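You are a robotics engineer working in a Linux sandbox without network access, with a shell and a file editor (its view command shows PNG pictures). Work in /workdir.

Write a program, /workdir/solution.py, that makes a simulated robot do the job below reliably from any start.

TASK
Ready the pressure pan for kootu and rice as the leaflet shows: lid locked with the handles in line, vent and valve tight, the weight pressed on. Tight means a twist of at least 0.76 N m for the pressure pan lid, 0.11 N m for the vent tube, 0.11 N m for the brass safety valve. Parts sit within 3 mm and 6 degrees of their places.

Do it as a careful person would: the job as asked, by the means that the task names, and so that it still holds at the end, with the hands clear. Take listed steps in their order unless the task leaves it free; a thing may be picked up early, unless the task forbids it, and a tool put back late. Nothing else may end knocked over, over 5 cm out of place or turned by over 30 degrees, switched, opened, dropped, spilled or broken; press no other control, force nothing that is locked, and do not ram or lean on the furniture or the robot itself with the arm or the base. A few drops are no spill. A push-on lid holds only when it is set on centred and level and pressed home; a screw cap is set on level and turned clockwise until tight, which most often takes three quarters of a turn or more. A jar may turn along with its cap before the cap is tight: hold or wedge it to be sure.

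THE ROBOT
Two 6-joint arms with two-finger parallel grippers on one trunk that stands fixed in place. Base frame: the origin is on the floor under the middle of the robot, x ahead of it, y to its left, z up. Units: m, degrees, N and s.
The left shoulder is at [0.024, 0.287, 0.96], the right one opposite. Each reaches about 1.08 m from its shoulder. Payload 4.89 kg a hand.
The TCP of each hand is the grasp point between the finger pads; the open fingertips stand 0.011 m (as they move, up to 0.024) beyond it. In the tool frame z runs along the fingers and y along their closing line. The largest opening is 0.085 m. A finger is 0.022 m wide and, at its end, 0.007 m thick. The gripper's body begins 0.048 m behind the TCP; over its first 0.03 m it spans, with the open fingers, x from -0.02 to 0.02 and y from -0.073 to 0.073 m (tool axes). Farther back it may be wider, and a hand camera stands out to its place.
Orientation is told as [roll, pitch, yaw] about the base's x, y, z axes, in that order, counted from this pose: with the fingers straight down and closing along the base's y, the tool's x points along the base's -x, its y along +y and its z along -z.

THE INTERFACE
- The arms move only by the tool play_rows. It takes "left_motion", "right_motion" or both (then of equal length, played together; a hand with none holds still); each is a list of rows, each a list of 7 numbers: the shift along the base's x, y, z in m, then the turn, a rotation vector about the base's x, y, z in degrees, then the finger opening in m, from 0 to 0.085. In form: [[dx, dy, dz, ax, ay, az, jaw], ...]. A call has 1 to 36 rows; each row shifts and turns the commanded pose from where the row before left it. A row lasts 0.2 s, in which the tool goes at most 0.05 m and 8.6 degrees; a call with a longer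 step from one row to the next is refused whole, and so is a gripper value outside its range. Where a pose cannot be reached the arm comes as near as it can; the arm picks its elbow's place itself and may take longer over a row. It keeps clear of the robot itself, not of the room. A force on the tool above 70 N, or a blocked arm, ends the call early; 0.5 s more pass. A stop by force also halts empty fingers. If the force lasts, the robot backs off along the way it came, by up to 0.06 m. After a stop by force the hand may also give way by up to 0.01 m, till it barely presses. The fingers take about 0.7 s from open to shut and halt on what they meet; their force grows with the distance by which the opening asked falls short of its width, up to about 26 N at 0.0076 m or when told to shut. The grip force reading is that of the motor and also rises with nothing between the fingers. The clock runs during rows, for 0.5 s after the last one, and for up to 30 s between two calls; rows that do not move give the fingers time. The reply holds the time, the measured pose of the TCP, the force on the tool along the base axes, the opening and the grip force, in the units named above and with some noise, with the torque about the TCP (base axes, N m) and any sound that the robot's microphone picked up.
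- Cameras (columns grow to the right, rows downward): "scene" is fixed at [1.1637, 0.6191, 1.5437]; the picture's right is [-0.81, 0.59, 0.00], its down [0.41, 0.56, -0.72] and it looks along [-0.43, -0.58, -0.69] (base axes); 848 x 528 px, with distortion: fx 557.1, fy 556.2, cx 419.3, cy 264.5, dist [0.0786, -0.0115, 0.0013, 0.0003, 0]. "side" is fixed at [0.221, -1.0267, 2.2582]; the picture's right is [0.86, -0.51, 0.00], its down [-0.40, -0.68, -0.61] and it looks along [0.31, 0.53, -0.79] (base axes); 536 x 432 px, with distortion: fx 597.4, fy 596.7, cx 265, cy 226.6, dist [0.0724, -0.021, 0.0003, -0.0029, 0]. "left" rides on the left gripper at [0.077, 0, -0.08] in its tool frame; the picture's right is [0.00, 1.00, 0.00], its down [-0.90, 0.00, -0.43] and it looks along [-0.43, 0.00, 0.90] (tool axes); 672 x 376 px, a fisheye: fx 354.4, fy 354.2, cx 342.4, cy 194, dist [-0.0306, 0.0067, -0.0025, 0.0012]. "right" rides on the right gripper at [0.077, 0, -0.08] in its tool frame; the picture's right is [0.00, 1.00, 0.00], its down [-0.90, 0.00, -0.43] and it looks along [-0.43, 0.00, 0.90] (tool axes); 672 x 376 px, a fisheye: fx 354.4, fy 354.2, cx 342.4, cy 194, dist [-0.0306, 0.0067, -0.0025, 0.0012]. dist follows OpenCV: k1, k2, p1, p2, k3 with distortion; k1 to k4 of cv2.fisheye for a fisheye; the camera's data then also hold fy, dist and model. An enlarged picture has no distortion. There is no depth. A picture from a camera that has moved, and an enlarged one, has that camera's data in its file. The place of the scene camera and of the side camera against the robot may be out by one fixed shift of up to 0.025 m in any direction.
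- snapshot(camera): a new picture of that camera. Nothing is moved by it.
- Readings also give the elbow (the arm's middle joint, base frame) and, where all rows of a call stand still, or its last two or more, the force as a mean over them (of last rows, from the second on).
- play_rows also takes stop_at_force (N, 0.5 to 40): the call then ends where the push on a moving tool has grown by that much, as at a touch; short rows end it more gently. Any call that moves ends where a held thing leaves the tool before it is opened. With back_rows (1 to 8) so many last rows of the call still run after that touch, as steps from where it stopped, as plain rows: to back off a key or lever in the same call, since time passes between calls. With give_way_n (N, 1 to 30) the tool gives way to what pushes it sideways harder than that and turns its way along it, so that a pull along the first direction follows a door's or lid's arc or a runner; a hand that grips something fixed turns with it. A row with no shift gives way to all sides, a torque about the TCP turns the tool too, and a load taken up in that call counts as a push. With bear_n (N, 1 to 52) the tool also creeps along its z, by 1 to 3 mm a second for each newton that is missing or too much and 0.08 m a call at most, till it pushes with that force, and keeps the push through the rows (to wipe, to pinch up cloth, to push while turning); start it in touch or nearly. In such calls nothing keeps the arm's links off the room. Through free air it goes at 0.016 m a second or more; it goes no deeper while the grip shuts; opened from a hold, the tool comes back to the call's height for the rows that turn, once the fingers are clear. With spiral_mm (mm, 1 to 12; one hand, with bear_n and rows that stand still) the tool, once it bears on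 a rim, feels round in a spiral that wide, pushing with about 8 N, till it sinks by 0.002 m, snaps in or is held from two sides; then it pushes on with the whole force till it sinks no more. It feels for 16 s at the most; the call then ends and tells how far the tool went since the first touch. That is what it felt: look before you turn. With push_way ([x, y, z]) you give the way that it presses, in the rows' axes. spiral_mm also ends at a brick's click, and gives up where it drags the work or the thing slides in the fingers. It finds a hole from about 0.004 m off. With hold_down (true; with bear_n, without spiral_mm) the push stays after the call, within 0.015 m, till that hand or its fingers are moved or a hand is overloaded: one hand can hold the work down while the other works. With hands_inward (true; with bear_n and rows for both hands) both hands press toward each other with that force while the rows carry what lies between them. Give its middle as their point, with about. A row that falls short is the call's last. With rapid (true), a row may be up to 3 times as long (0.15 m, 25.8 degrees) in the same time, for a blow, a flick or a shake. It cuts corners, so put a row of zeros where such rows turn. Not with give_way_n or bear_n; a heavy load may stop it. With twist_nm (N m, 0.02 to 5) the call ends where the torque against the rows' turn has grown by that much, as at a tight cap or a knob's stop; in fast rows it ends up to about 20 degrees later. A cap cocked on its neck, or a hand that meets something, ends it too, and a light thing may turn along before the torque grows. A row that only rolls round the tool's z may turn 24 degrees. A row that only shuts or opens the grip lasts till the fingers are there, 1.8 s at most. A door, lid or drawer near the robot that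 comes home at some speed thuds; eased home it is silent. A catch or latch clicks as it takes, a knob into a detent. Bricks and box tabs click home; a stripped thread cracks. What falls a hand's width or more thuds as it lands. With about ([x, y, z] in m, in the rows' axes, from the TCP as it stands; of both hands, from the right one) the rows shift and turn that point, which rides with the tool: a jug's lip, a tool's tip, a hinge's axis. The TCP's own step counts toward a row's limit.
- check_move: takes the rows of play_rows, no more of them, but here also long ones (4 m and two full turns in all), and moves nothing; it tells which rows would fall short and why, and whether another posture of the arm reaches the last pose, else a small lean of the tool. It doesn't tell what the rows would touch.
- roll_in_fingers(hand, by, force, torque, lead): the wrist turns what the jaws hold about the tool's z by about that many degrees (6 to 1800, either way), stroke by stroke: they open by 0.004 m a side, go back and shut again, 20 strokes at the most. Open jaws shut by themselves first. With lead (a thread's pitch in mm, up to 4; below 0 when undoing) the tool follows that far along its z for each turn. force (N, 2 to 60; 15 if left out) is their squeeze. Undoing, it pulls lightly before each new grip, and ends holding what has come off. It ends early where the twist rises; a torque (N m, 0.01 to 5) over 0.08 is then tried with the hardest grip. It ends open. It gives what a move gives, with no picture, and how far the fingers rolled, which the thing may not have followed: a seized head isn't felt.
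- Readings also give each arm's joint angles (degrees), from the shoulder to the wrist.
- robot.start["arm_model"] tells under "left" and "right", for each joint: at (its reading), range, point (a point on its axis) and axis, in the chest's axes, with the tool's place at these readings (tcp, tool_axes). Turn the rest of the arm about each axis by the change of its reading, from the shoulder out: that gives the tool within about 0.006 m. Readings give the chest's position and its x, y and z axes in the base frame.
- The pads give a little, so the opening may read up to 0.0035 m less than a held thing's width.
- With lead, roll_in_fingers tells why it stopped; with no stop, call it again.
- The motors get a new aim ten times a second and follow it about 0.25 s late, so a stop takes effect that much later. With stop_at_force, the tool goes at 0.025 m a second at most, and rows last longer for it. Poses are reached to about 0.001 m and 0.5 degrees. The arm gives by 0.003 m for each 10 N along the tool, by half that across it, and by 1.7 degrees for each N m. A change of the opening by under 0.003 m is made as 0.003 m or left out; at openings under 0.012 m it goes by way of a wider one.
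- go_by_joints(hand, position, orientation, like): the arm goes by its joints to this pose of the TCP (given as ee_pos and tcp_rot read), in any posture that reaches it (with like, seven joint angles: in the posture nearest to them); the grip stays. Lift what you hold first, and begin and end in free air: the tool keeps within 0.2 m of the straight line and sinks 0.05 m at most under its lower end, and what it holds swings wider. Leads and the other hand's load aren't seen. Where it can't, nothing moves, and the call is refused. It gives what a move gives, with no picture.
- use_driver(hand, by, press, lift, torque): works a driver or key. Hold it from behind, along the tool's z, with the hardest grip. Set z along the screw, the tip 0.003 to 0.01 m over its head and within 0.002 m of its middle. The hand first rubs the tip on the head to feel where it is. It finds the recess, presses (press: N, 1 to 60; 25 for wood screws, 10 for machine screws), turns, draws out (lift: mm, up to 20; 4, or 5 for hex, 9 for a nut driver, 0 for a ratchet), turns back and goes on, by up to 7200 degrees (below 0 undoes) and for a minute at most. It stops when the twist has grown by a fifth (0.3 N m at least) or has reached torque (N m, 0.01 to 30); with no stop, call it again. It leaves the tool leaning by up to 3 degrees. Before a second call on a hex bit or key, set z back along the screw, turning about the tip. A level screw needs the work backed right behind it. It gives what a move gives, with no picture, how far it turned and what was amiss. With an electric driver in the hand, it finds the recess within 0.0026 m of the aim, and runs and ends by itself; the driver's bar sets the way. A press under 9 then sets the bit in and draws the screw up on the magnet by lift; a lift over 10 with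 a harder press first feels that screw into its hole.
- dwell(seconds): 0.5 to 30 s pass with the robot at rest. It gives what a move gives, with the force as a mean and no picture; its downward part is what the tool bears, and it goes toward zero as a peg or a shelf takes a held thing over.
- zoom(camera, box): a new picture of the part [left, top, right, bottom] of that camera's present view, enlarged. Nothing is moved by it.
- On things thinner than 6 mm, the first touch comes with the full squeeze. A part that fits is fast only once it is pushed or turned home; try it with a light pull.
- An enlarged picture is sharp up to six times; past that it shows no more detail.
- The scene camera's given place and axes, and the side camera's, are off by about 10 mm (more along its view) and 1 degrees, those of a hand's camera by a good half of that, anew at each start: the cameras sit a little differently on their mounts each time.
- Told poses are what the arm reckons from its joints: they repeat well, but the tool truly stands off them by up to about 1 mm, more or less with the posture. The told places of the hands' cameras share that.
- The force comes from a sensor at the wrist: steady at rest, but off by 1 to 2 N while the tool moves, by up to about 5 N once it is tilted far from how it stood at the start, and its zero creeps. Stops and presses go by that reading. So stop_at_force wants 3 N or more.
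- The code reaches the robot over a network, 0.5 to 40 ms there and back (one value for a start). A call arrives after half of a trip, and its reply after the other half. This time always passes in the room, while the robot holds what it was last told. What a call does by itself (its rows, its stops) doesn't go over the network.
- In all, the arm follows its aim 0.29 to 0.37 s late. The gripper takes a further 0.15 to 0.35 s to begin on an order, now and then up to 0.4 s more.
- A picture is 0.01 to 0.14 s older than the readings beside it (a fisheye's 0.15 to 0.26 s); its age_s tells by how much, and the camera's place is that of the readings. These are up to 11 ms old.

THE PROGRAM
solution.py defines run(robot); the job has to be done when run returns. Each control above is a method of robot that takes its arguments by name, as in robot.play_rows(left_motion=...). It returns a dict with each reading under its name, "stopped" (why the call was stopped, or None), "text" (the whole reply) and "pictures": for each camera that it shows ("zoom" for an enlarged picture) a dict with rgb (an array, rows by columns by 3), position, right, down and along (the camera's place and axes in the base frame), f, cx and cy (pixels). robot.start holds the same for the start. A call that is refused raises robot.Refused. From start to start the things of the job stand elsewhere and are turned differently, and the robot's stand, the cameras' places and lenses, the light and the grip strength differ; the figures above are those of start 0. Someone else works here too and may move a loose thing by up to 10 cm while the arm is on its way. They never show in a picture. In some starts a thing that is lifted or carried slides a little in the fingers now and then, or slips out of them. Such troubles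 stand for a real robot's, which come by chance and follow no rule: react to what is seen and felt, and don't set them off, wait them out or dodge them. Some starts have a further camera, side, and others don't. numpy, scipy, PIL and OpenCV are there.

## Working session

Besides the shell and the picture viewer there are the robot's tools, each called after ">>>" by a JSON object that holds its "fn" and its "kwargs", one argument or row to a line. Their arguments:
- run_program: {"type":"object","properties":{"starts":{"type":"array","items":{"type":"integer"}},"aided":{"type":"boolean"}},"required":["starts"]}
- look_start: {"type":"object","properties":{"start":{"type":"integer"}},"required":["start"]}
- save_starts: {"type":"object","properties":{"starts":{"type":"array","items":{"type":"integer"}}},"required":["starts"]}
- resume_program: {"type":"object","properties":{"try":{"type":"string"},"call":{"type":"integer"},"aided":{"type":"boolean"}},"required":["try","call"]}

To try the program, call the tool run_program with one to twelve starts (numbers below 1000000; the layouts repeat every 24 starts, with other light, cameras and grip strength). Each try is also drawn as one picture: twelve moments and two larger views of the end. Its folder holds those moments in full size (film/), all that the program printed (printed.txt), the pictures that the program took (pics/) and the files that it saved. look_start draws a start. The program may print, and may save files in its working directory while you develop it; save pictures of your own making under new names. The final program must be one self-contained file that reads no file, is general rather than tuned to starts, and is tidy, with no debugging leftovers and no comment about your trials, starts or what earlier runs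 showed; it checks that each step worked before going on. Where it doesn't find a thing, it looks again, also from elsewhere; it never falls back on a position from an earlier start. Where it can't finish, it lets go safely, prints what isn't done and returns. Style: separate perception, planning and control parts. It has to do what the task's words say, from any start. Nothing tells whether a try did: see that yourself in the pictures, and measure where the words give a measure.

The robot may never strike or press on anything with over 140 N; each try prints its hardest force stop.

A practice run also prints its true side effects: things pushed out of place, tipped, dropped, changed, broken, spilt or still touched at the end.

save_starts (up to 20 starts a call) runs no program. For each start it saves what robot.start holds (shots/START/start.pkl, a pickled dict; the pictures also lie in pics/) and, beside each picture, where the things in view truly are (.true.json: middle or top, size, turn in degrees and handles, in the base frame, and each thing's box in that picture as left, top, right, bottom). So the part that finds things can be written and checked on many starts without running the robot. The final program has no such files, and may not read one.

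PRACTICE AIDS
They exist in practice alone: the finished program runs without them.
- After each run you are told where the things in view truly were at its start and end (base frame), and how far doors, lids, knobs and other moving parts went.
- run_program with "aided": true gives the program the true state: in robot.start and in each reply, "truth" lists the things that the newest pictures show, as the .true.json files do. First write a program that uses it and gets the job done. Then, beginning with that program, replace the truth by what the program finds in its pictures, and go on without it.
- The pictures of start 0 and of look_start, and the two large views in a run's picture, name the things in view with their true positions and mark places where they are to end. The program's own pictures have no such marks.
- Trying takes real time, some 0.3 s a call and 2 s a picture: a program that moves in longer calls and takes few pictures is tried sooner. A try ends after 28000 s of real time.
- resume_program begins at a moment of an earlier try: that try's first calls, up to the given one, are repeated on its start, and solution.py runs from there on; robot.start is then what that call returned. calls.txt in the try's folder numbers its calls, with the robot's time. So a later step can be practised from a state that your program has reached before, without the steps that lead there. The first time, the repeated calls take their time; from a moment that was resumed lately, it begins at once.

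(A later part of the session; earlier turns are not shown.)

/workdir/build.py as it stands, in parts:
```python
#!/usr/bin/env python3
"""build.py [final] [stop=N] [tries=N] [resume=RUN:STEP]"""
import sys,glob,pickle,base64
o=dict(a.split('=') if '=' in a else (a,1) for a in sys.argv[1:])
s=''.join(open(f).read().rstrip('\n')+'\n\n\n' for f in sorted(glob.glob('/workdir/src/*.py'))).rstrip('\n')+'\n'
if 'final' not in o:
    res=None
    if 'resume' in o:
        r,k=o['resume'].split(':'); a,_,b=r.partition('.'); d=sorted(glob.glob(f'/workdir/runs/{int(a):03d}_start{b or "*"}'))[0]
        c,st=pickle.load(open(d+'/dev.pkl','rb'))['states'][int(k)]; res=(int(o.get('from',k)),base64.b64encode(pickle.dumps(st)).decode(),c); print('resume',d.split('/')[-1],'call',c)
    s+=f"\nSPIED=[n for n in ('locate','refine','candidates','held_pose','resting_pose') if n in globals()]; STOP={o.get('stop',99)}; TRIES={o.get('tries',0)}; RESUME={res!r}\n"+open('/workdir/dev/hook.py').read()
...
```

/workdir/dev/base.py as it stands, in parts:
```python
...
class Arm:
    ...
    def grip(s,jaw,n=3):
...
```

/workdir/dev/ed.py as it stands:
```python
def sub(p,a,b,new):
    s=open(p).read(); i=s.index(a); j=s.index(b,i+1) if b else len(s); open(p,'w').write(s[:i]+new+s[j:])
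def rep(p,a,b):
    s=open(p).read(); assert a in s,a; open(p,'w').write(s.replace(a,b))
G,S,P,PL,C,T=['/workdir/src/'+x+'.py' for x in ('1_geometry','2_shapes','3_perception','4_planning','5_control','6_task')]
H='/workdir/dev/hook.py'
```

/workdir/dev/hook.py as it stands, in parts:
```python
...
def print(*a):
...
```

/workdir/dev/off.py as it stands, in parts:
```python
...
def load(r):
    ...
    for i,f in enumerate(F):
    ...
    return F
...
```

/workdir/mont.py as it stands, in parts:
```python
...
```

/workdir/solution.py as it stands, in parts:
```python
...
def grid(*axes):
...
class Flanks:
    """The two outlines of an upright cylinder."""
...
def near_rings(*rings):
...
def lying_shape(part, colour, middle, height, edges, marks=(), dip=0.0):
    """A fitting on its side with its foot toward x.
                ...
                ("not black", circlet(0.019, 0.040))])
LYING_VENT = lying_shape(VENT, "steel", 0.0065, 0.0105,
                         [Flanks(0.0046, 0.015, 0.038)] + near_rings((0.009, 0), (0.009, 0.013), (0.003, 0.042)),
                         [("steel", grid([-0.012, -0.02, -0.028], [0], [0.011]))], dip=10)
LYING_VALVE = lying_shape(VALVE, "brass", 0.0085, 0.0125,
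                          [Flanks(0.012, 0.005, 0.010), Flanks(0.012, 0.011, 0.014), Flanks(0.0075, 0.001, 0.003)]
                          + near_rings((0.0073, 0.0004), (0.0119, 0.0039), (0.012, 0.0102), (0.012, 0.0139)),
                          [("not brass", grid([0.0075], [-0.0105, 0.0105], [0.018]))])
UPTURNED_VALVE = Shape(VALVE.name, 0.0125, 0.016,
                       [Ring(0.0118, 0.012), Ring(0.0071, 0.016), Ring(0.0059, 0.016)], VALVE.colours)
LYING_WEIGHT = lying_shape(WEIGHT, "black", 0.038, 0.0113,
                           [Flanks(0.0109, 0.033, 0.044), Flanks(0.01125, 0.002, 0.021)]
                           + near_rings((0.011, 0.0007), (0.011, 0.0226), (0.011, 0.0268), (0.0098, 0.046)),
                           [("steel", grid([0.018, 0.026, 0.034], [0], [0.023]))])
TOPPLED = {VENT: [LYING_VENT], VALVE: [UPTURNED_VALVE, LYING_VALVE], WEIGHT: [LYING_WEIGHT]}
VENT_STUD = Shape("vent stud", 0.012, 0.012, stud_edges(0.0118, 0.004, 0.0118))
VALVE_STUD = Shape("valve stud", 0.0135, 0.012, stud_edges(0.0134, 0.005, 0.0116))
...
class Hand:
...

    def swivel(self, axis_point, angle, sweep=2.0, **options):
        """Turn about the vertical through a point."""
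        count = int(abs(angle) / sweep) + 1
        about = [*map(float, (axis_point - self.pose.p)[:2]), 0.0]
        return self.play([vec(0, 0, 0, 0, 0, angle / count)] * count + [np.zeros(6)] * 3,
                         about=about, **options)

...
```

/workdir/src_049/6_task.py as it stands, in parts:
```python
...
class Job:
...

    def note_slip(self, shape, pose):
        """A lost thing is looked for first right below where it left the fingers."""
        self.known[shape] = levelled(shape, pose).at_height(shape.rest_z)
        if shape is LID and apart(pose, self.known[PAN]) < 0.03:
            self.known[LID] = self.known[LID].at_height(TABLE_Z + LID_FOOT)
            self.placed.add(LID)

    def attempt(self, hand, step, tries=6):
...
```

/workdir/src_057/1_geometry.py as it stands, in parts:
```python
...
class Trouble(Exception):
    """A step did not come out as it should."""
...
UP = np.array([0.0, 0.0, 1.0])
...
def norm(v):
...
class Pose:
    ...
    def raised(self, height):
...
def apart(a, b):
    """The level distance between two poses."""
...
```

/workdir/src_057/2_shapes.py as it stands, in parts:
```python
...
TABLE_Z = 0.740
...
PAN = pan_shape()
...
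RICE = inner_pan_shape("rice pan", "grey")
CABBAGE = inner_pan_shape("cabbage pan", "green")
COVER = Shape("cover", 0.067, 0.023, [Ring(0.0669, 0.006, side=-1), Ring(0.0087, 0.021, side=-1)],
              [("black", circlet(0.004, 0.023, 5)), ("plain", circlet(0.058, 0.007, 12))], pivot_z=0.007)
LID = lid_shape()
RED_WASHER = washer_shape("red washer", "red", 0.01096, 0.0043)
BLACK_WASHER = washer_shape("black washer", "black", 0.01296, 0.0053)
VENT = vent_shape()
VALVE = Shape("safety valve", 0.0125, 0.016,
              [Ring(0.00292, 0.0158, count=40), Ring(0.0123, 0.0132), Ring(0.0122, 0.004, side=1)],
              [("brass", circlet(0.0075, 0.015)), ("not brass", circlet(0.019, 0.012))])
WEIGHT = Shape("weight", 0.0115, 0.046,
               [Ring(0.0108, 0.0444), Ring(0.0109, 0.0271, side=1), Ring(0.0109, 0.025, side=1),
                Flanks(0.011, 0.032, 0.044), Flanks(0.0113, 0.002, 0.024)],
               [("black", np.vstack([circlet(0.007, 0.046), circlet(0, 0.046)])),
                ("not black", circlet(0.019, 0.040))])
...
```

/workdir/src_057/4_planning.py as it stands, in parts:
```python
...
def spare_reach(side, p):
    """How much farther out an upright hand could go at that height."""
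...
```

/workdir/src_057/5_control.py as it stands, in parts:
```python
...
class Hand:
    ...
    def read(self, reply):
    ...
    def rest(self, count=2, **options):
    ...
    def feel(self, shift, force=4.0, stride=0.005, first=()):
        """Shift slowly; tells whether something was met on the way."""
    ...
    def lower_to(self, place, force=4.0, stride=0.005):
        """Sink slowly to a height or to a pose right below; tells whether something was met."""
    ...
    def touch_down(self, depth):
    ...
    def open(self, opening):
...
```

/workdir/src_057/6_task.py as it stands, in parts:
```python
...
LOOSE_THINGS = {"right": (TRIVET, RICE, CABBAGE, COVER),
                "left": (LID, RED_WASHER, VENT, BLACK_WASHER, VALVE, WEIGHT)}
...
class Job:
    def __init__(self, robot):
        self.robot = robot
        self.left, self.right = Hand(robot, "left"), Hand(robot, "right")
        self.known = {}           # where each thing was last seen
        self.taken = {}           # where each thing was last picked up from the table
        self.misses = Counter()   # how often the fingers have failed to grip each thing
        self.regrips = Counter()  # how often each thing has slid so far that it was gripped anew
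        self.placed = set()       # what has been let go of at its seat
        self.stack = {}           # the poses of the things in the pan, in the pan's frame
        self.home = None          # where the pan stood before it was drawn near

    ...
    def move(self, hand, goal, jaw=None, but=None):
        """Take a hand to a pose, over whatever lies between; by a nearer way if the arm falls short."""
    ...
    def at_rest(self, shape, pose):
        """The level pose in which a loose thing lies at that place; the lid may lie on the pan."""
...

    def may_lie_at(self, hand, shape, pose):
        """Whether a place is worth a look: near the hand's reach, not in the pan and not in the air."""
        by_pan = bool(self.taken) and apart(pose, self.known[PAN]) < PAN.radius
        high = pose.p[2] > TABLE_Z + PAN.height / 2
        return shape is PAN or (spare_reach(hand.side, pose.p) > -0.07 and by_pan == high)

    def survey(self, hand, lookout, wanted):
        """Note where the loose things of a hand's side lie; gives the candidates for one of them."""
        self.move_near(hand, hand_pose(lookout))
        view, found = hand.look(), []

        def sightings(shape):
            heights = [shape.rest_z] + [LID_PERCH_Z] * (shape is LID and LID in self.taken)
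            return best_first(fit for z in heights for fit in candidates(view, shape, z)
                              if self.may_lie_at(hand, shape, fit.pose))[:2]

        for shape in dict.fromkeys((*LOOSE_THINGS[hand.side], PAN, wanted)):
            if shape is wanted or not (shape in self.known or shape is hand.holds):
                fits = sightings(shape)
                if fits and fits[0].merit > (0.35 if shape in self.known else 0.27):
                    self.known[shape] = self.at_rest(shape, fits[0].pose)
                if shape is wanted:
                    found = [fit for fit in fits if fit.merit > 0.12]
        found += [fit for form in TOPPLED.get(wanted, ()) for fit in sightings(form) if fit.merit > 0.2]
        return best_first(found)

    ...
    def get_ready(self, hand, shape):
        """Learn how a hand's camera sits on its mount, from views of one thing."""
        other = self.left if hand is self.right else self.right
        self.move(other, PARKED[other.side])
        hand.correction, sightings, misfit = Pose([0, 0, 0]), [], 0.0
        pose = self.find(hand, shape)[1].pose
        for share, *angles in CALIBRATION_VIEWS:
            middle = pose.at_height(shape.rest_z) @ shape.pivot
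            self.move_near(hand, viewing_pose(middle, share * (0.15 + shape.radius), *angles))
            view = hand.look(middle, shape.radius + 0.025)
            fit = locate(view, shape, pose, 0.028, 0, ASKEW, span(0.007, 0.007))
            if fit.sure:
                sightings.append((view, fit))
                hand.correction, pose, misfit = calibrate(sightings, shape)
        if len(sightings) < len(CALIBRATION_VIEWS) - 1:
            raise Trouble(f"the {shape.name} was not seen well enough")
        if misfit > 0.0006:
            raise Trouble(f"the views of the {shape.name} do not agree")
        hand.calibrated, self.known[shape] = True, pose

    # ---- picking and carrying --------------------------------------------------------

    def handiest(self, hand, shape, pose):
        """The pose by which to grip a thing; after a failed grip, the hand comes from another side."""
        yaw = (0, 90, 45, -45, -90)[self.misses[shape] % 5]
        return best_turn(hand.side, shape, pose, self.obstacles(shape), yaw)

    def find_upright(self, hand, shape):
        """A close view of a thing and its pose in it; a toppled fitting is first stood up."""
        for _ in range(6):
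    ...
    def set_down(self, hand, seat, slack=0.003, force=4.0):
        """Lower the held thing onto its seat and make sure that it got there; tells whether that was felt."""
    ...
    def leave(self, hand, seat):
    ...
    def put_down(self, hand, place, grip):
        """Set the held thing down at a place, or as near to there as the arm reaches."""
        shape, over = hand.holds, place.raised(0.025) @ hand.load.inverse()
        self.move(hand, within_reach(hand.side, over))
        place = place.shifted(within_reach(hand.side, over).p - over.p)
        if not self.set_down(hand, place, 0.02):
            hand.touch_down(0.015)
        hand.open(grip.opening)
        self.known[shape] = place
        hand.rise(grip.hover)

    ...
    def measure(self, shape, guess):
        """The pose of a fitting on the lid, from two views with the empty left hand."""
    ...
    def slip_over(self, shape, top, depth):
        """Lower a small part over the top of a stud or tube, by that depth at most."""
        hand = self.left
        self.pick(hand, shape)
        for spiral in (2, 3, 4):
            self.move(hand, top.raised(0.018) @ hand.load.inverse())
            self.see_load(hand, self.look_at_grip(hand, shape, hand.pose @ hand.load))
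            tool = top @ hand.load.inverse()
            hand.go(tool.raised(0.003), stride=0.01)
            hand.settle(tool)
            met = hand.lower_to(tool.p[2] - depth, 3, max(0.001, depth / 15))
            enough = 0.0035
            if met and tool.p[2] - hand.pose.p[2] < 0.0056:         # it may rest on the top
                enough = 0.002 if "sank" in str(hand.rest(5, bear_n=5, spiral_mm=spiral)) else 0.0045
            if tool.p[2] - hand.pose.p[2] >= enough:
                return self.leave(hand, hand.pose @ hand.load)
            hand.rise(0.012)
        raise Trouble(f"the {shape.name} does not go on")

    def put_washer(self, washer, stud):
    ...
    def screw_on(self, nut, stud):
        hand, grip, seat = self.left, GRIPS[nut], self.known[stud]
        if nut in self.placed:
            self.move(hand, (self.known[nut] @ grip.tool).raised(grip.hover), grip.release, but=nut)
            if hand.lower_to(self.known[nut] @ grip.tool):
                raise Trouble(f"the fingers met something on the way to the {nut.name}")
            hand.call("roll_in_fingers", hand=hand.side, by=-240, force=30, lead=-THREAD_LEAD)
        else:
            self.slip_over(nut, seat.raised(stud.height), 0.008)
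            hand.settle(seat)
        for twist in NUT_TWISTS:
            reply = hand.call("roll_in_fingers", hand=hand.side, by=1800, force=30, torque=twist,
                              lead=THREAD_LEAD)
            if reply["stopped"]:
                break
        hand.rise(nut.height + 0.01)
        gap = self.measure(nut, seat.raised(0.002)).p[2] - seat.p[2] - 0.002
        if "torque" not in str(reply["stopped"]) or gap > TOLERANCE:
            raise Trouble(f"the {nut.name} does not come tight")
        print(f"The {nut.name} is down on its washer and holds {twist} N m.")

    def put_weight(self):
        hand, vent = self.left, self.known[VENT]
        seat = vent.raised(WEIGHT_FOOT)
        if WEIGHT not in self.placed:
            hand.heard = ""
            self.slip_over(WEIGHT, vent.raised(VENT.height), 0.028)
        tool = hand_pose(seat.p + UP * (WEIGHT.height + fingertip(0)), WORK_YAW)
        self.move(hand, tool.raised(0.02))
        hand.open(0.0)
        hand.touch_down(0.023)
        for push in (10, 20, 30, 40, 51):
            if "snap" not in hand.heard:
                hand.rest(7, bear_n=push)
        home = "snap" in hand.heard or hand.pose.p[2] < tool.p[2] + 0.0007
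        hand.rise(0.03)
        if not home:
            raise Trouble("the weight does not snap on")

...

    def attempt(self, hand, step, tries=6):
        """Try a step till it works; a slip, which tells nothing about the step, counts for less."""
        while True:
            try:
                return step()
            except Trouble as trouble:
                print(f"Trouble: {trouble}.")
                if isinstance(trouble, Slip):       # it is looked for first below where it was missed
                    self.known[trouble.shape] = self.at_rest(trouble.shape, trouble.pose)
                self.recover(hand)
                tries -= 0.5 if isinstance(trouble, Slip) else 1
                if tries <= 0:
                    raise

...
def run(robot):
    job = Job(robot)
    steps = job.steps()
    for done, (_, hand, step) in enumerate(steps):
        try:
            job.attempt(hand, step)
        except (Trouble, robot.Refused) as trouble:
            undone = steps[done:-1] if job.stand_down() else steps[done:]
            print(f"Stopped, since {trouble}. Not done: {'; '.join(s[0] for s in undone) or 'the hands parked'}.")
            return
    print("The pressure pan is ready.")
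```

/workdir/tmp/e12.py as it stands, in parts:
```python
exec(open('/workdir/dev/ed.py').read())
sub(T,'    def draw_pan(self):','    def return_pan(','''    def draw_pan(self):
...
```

View /workdir/tmp/a.png

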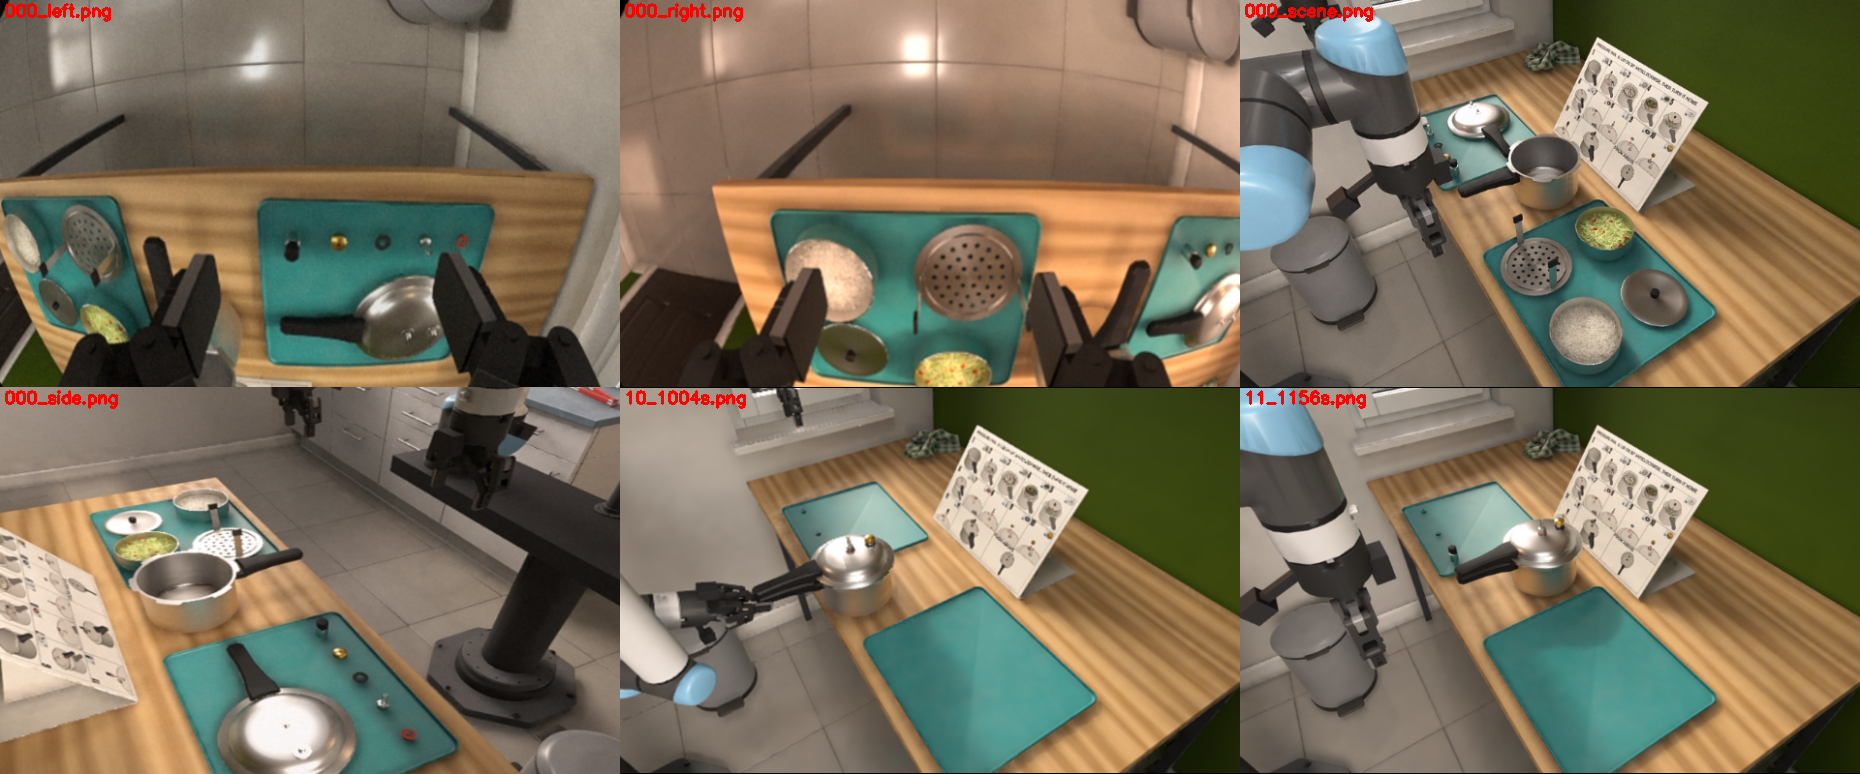

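```bash
cd /workdir && cat > tmp/e13.py <<'E'
exec(open('/workdir/dev/ed.py').read())
sub(T,'            met = hand.lower_to(tool.p[2] - depth, 3','        raise Trouble(f"the {shape.name} does not go on")','''            met = hand.lower_to(tool.p[2] - depth, 3, max(0.001, depth / 15))
            enough = 0.0035
            if met and tool.p[2] - hand.pose.p[2] < max(0.004, depth / 2):
                if "sank" in str(hand.rest(5, bear_n=5, spiral_mm=spiral)):
                    enough = 0.002
            deep = not met or tool.p[2] - hand.pose.p[2] >= enough
            if deep or hand.feel(UP * 0.006, 3, 0.0006):        # a thread that has caught holds it back
                return self.leave(hand, hand.pose @ hand.load)
''')
rep(T,'''        if nut in self.placed:
            self.move(hand, (self.known[nut] @ grip.tool).raised(grip.hover), grip.release, but=nut)
            if hand.lower_to(self.known[nut] @ grip.tool):
''','''        if nut in self.placed:
            tool = self.measure(nut, seat.raised(0.002)) @ grip.tool
            self.move(hand, tool.raised(grip.hover), grip.release, but=nut)
            if hand.lower_to(tool):
''')
rep(T,'''        hand.touch_down(0.023)
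''','''        if not hand.lower_to(tool.p[2] - 0.003, 3, 0.001):
            self.placed.discard(WEIGHT)
            raise Trouble("the weight is not on the vent tube")
''')
rep(T,'''                if isinstance(trouble, Slip):       # it is looked for first below where it was missed
                    self.known[trouble.shape] = self.at_rest(trouble.shape, trouble.pose)
''','''                if isinstance(trouble, Slip):
                    self.note_slip(trouble.shape, trouble.pose)
''')
rep(T,'''    def attempt(''','''    def note_slip(self, shape, pose):
        """A lost thing is looked for first right below where it was missed; over the lid, at its seat."""
        self.known[shape] = self.at_rest(shape, pose)
        if shape.small and apart(pose, self.known[LID]) < 0.06:
            self.placed.add(shape)

    def attempt(''')
sub(T,'    def may_lie_at(','    def survey(','''    def may_lie_at(self, hand, shape, pose):
        """Whether a place is worth a close look: near the hand's reach, not in the pan, not in the air.

        Nor far to the side of all the things of the job, where the arm might meet a wall.
        """
        by_pan = bool(self.taken) and apart(pose, self.known[PAN]) < PAN.radius
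        high = pose.p[2] > TABLE_Z + PAN.height / 2
        aside = abs(pose.p[1]) > self.outermost[hand] + 0.13
        return shape is PAN or (spare_reach(hand.side, pose.p) > -0.07 and by_pan == high and not aside)

''')
rep(T,'''        hand.calibrated, self.known[shape] = True, pose
''','''        hand.calibrated, self.known[shape] = True, pose
        if all(thing in self.known for thing in LOOSE_THINGS[hand.side]):
            self.outermost[hand.side] = max(abs(self.known[thing].p[1]) for thing in LOOSE_THINGS[hand.side])
''')
rep(T,'self.outermost[hand] + 0.13','self.outermost.get(hand.side, 1.0) + 0.13')
rep(T,'''        self.home = None ''','''        self.outermost = {}       # how far to each side the things lay at first
        self.home = None ''')
E
python3 tmp/e13.py; grep -n "touch_down" src/*.py; cat > tmp/known.py <<'E'
import sys; sys.path.insert(0,'/workdir/dev')
from off import *
out=[]
for d in sorted(glob.glob('runs/04[13]_*')+glob.glob('runs/05[07]_*')):
    st=pickle.load(open(d+'/dev.pkl','rb'))['states']
    K=lambda k,w='known':{a[1]:b[1] for a,b in st[k][1][0][w][1]}
    if 15 not in st: continue
    T=K(15,'taken'); s=''
    for k,names in ((1,'TRIVET RICE CABBAGE COVER'),(7,'LID RED_WASHER VENT BLACK_WASHER VALVE WEIGHT')):
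        for n in names.split():
            if n not in K(k): s+=' no '+n
            elif norm((K(k)[n]-T[n])[:2])>0.03: s+=' %s%s'%(n,np.round((T[n]-K(k)[n])[:2]*1e3))
    if s: out.append(d[-3:]+s)
print(' | '.join(out))
E
python3 tmp/known.py
```

```text
src/5_control.py:91:    def touch_down(self, depth):
src/6_task.py:283:            hand.touch_down(0.015)
408 COVER[  47. -493.] | 409 COVER[  70. -488.] | 410 no COVER VALVE[72. 25.] | 411 TRIVET[-2. 59.] | 413 RICE[-165.  -11.] | 416 COVER[ 113. -479.] | 417 no LID | 419 no COVER | 420 RICE[-160.   -5.] no LID | 422 no LID | 428 CABBAGE[-54. -41.] | 505 COVER[  76. -471.] | 509 VALVE[ 32. -50.] | 510 LID[-40. 476.] | 513 LID[ -7. 487.] | 515 COVER[  99. -486.] | 516 LID[ -3. 497.] | 518 no LID | 521 RICE[-154.   -5.] CABBAGE[ 17. 186.]
```

```bash
cd /workdir && cat > tmp/e14.py <<'E'
exec(open('/workdir/dev/ed.py').read())
sub(T,'    def may_lie_at(','    def survey(','''    def may_lie_at(self, hand, shape, pose):
        """Whether a place is worth a close look: near the hand's reach, not in the pan, not in the air."""
        if shape in self.taken:         # far to the side of where the hands have been, there may be a wall
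            sides = [place.p[1] for place in (self.known[PAN], *self.taken.values())]
            if not min(sides) - 0.13 < pose.p[1] < max(sides) + 0.13:
                return False
        by_pan = bool(self.taken) and apart(pose, self.known[PAN]) < PAN.radius
        high = pose.p[2] > TABLE_Z + PAN.height / 2
        return shape is PAN or (spare_reach(hand.side, pose.p) > -0.07 and by_pan == high)

''')
sub(T,'        if all(thing in self.known for thing','\n    # ---- picking','')
rep(T,'''        self.outermost = {}       # how far to each side the things lay at first
''','')
sub(C,'    def touch_down(','    def swivel(','')
rep(T,'''        if not self.set_down(hand, place, 0.02):
            hand.touch_down(0.015)
''','''        if not (self.set_down(hand, place, 0.02) or hand.feel(-UP * 0.015, 3, 0.001)):
            raise Trouble(f"nothing was felt under the {shape.name}")
''')
rep(T,'''            print(f"Stopped, since {trouble}. Not done: {'; '.join(s[0] for s in undone) or 'the hands parked'}.")
''','''            names = "; ".join(name for name, _, _ in undone) or "the hands parked"
            print(f"Stopped, since {trouble}. Not done: {names}.")
''')
sub(S,'LYING_VENT = ','UPTURNED_VALVE = ','''LYING_VENT = lying_shape(
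    VENT, "steel", 0.0065, 0.0105,
    [Flanks(0.0046, 0.015, 0.038)] + near_rings((0.009, 0), (0.009, 0.013), (0.003, 0.042)),
    [("steel", grid([-0.012, -0.02, -0.028], [0], [0.011]))], dip=10)
LYING_VALVE = lying_shape(
    VALVE, "brass", 0.0085, 0.0125,
    [Flanks(0.012, 0.005, 0.010), Flanks(0.012, 0.011, 0.014), Flanks(0.0075, 0.001, 0.003)]
    + near_rings((0.0073, 0.0004), (0.0119, 0.0039), (0.012, 0.0102), (0.012, 0.0139)),
    [("not brass", grid([0.0075], [-0.0105, 0.0105], [0.018]))])
''')
sub(S,'LYING_WEIGHT = ','TOPPLED = ','''LYING_WEIGHT = lying_shape(
    WEIGHT, "black", 0.038, 0.0113,
    [Flanks(0.0109, 0.033, 0.044), Flanks(0.01125, 0.002, 0.021)]
    + near_rings((0.011, 0.0007), (0.011, 0.0226), (0.011, 0.0268), (0.0098, 0.046)),
    [("steel", grid([0.018, 0.026, 0.034], [0], [0.023]))])
''')
E
python3 tmp/e14.py; ./build.py final; awk 'length>112{print FILENAME":"FNR": "length}' solution.py; sed -n '/def slip_over/,/def put_washer/p;/def get_ready/,/picking and/p' src/6_task.py; ./build.py resume=57.506:13
```

```text
    def get_ready(self, hand, shape):
        """Learn how a hand's camera sits on its mount, from views of one thing."""
        other = self.left if hand is self.right else self.right
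        self.move(other, PARKED[other.side])
        hand.correction, sightings, misfit = Pose([0, 0, 0]), [], 0.0
        pose = self.find(hand, shape)[1].pose
        for share, *angles in CALIBRATION_VIEWS:
            middle = pose.at_height(shape.rest_z) @ shape.pivot
            self.move_near(hand, viewing_pose(middle, share * (0.15 + shape.radius), *angles))
            view = hand.look(middle, shape.radius + 0.025)
            fit = locate(view, shape, pose, 0.028, 0, ASKEW, span(0.007, 0.007))
            if fit.sure:
                sightings.append((view, fit))
                hand.correction, pose, misfit = calibrate(sightings, shape)
        if len(sightings) < len(CALIBRATION_VIEWS) - 1:
            raise Trouble(f"the {shape.name} was not seen well enough")
        if misfit > 0.0006:
            raise Trouble(f"the views of the {shape.name} do not agree")
        hand.calibrated, self.known[shape] = True, pose

    # ---- picking and carrying --------------------------------------------------------
    def slip_over(self, shape, top, depth):
        """Lower a small part over the top of a stud or tube, by that depth at most."""
        hand = self.left
        self.pick(hand, shape)
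        for spiral in (2, 3, 4):
            self.move(hand, top.raised(0.018) @ hand.load.inverse())
            self.see_load(hand, self.look_at_grip(hand, shape, hand.pose @ hand.load))
            tool = top @ hand.load.inverse()
            hand.go(tool.raised(0.003), stride=0.01)
            hand.settle(tool)
            met = hand.lower_to(tool.p[2] - depth, 3, max(0.001, depth / 15))
            enough = 0.0035
            if met and tool.p[2] - hand.pose.p[2] < max(0.004, depth / 2):
                if "sank" in str(hand.rest(5, bear_n=5, spiral_mm=spiral)):
                    enough = 0.002
            deep = not met or tool.p[2] - hand.pose.p[2] >= enough
            if deep or hand.feel(UP * 0.006, 3, 0.0006):        # a thread that has caught holds it back
                return self.leave(hand, hand.pose @ hand.load)
        raise Trouble(f"the {shape.name} does not go on")

    def put_washer(self, washer, stud):
resume 057_start506 call 261
```

```bash
cd /workdir; ls; ls runs | tail -20; wc -l src/*.py; cat build.py
```

```text
build.py
dev
last.sh
lg.sh
mont.py
pics
runs
shots
solution.py
src
src_017
src_024
src_030
src_039
src_043
src_049
src_057
start0
tmp
050_start513
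050_start514
050_start515
052_start512
053_start508
054_start508
055_start508
056_start508
057_start506
057_start508
057_start516
057_start517
057_start518
057_start519
057_start520
057_start521
057_start522
057_start523
057_start524
057_start525
  144 src/1_geometry.py
  242 src/2_shapes.py
  416 src/3_perception.py
  250 src/4_planning.py
  139 src/5_control.py
  741 src/6_task.py
 1932 total
#!/usr/bin/env python3
"""build.py [final] [stop=N] [tries=N] [resume=RUN:STEP]"""
import sys,glob,pickle,base64
o=dict(a.split('=') if '=' in a else (a,1) for a in sys.argv[1:])
s=''.join(open(f).read().rstrip('\n')+'\n\n\n' for f in sorted(glob.glob('/workdir/src/*.py'))).rstrip('\n')+'\n'
if 'final' not in o:
    res=None
    if 'resume' in o:
        r,k=o['resume'].split(':'); a,_,b=r.partition('.'); d=sorted(glob.glob(f'/workdir/runs/{int(a):03d}_start{b or "*"}'))[0]
        c,st=pickle.load(open(d+'/dev.pkl','rb'))['states'][int(k)]; res=(int(o.get('from',k)),base64.b64encode(pickle.dumps(st)).decode(),c); print('resume',d.split('/')[-1],'call',c)
    s+=f"\nSPIED=[n for n in ('locate','refine','candidates','held_pose','resting_pose') if n in globals()]; STOP={o.get('stop',99)}; TRIES={o.get('tries',0)}; RESUME={res!r}\n"+open('/workdir/dev/hook.py').read()
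    if 'inject' in o: s+=open('/workdir/dev/%s.py'%('inject' if o['inject']==1 else o['inject'])).read()
open('/workdir/solution.py','w').write(s); compile(s,'s','exec')
```

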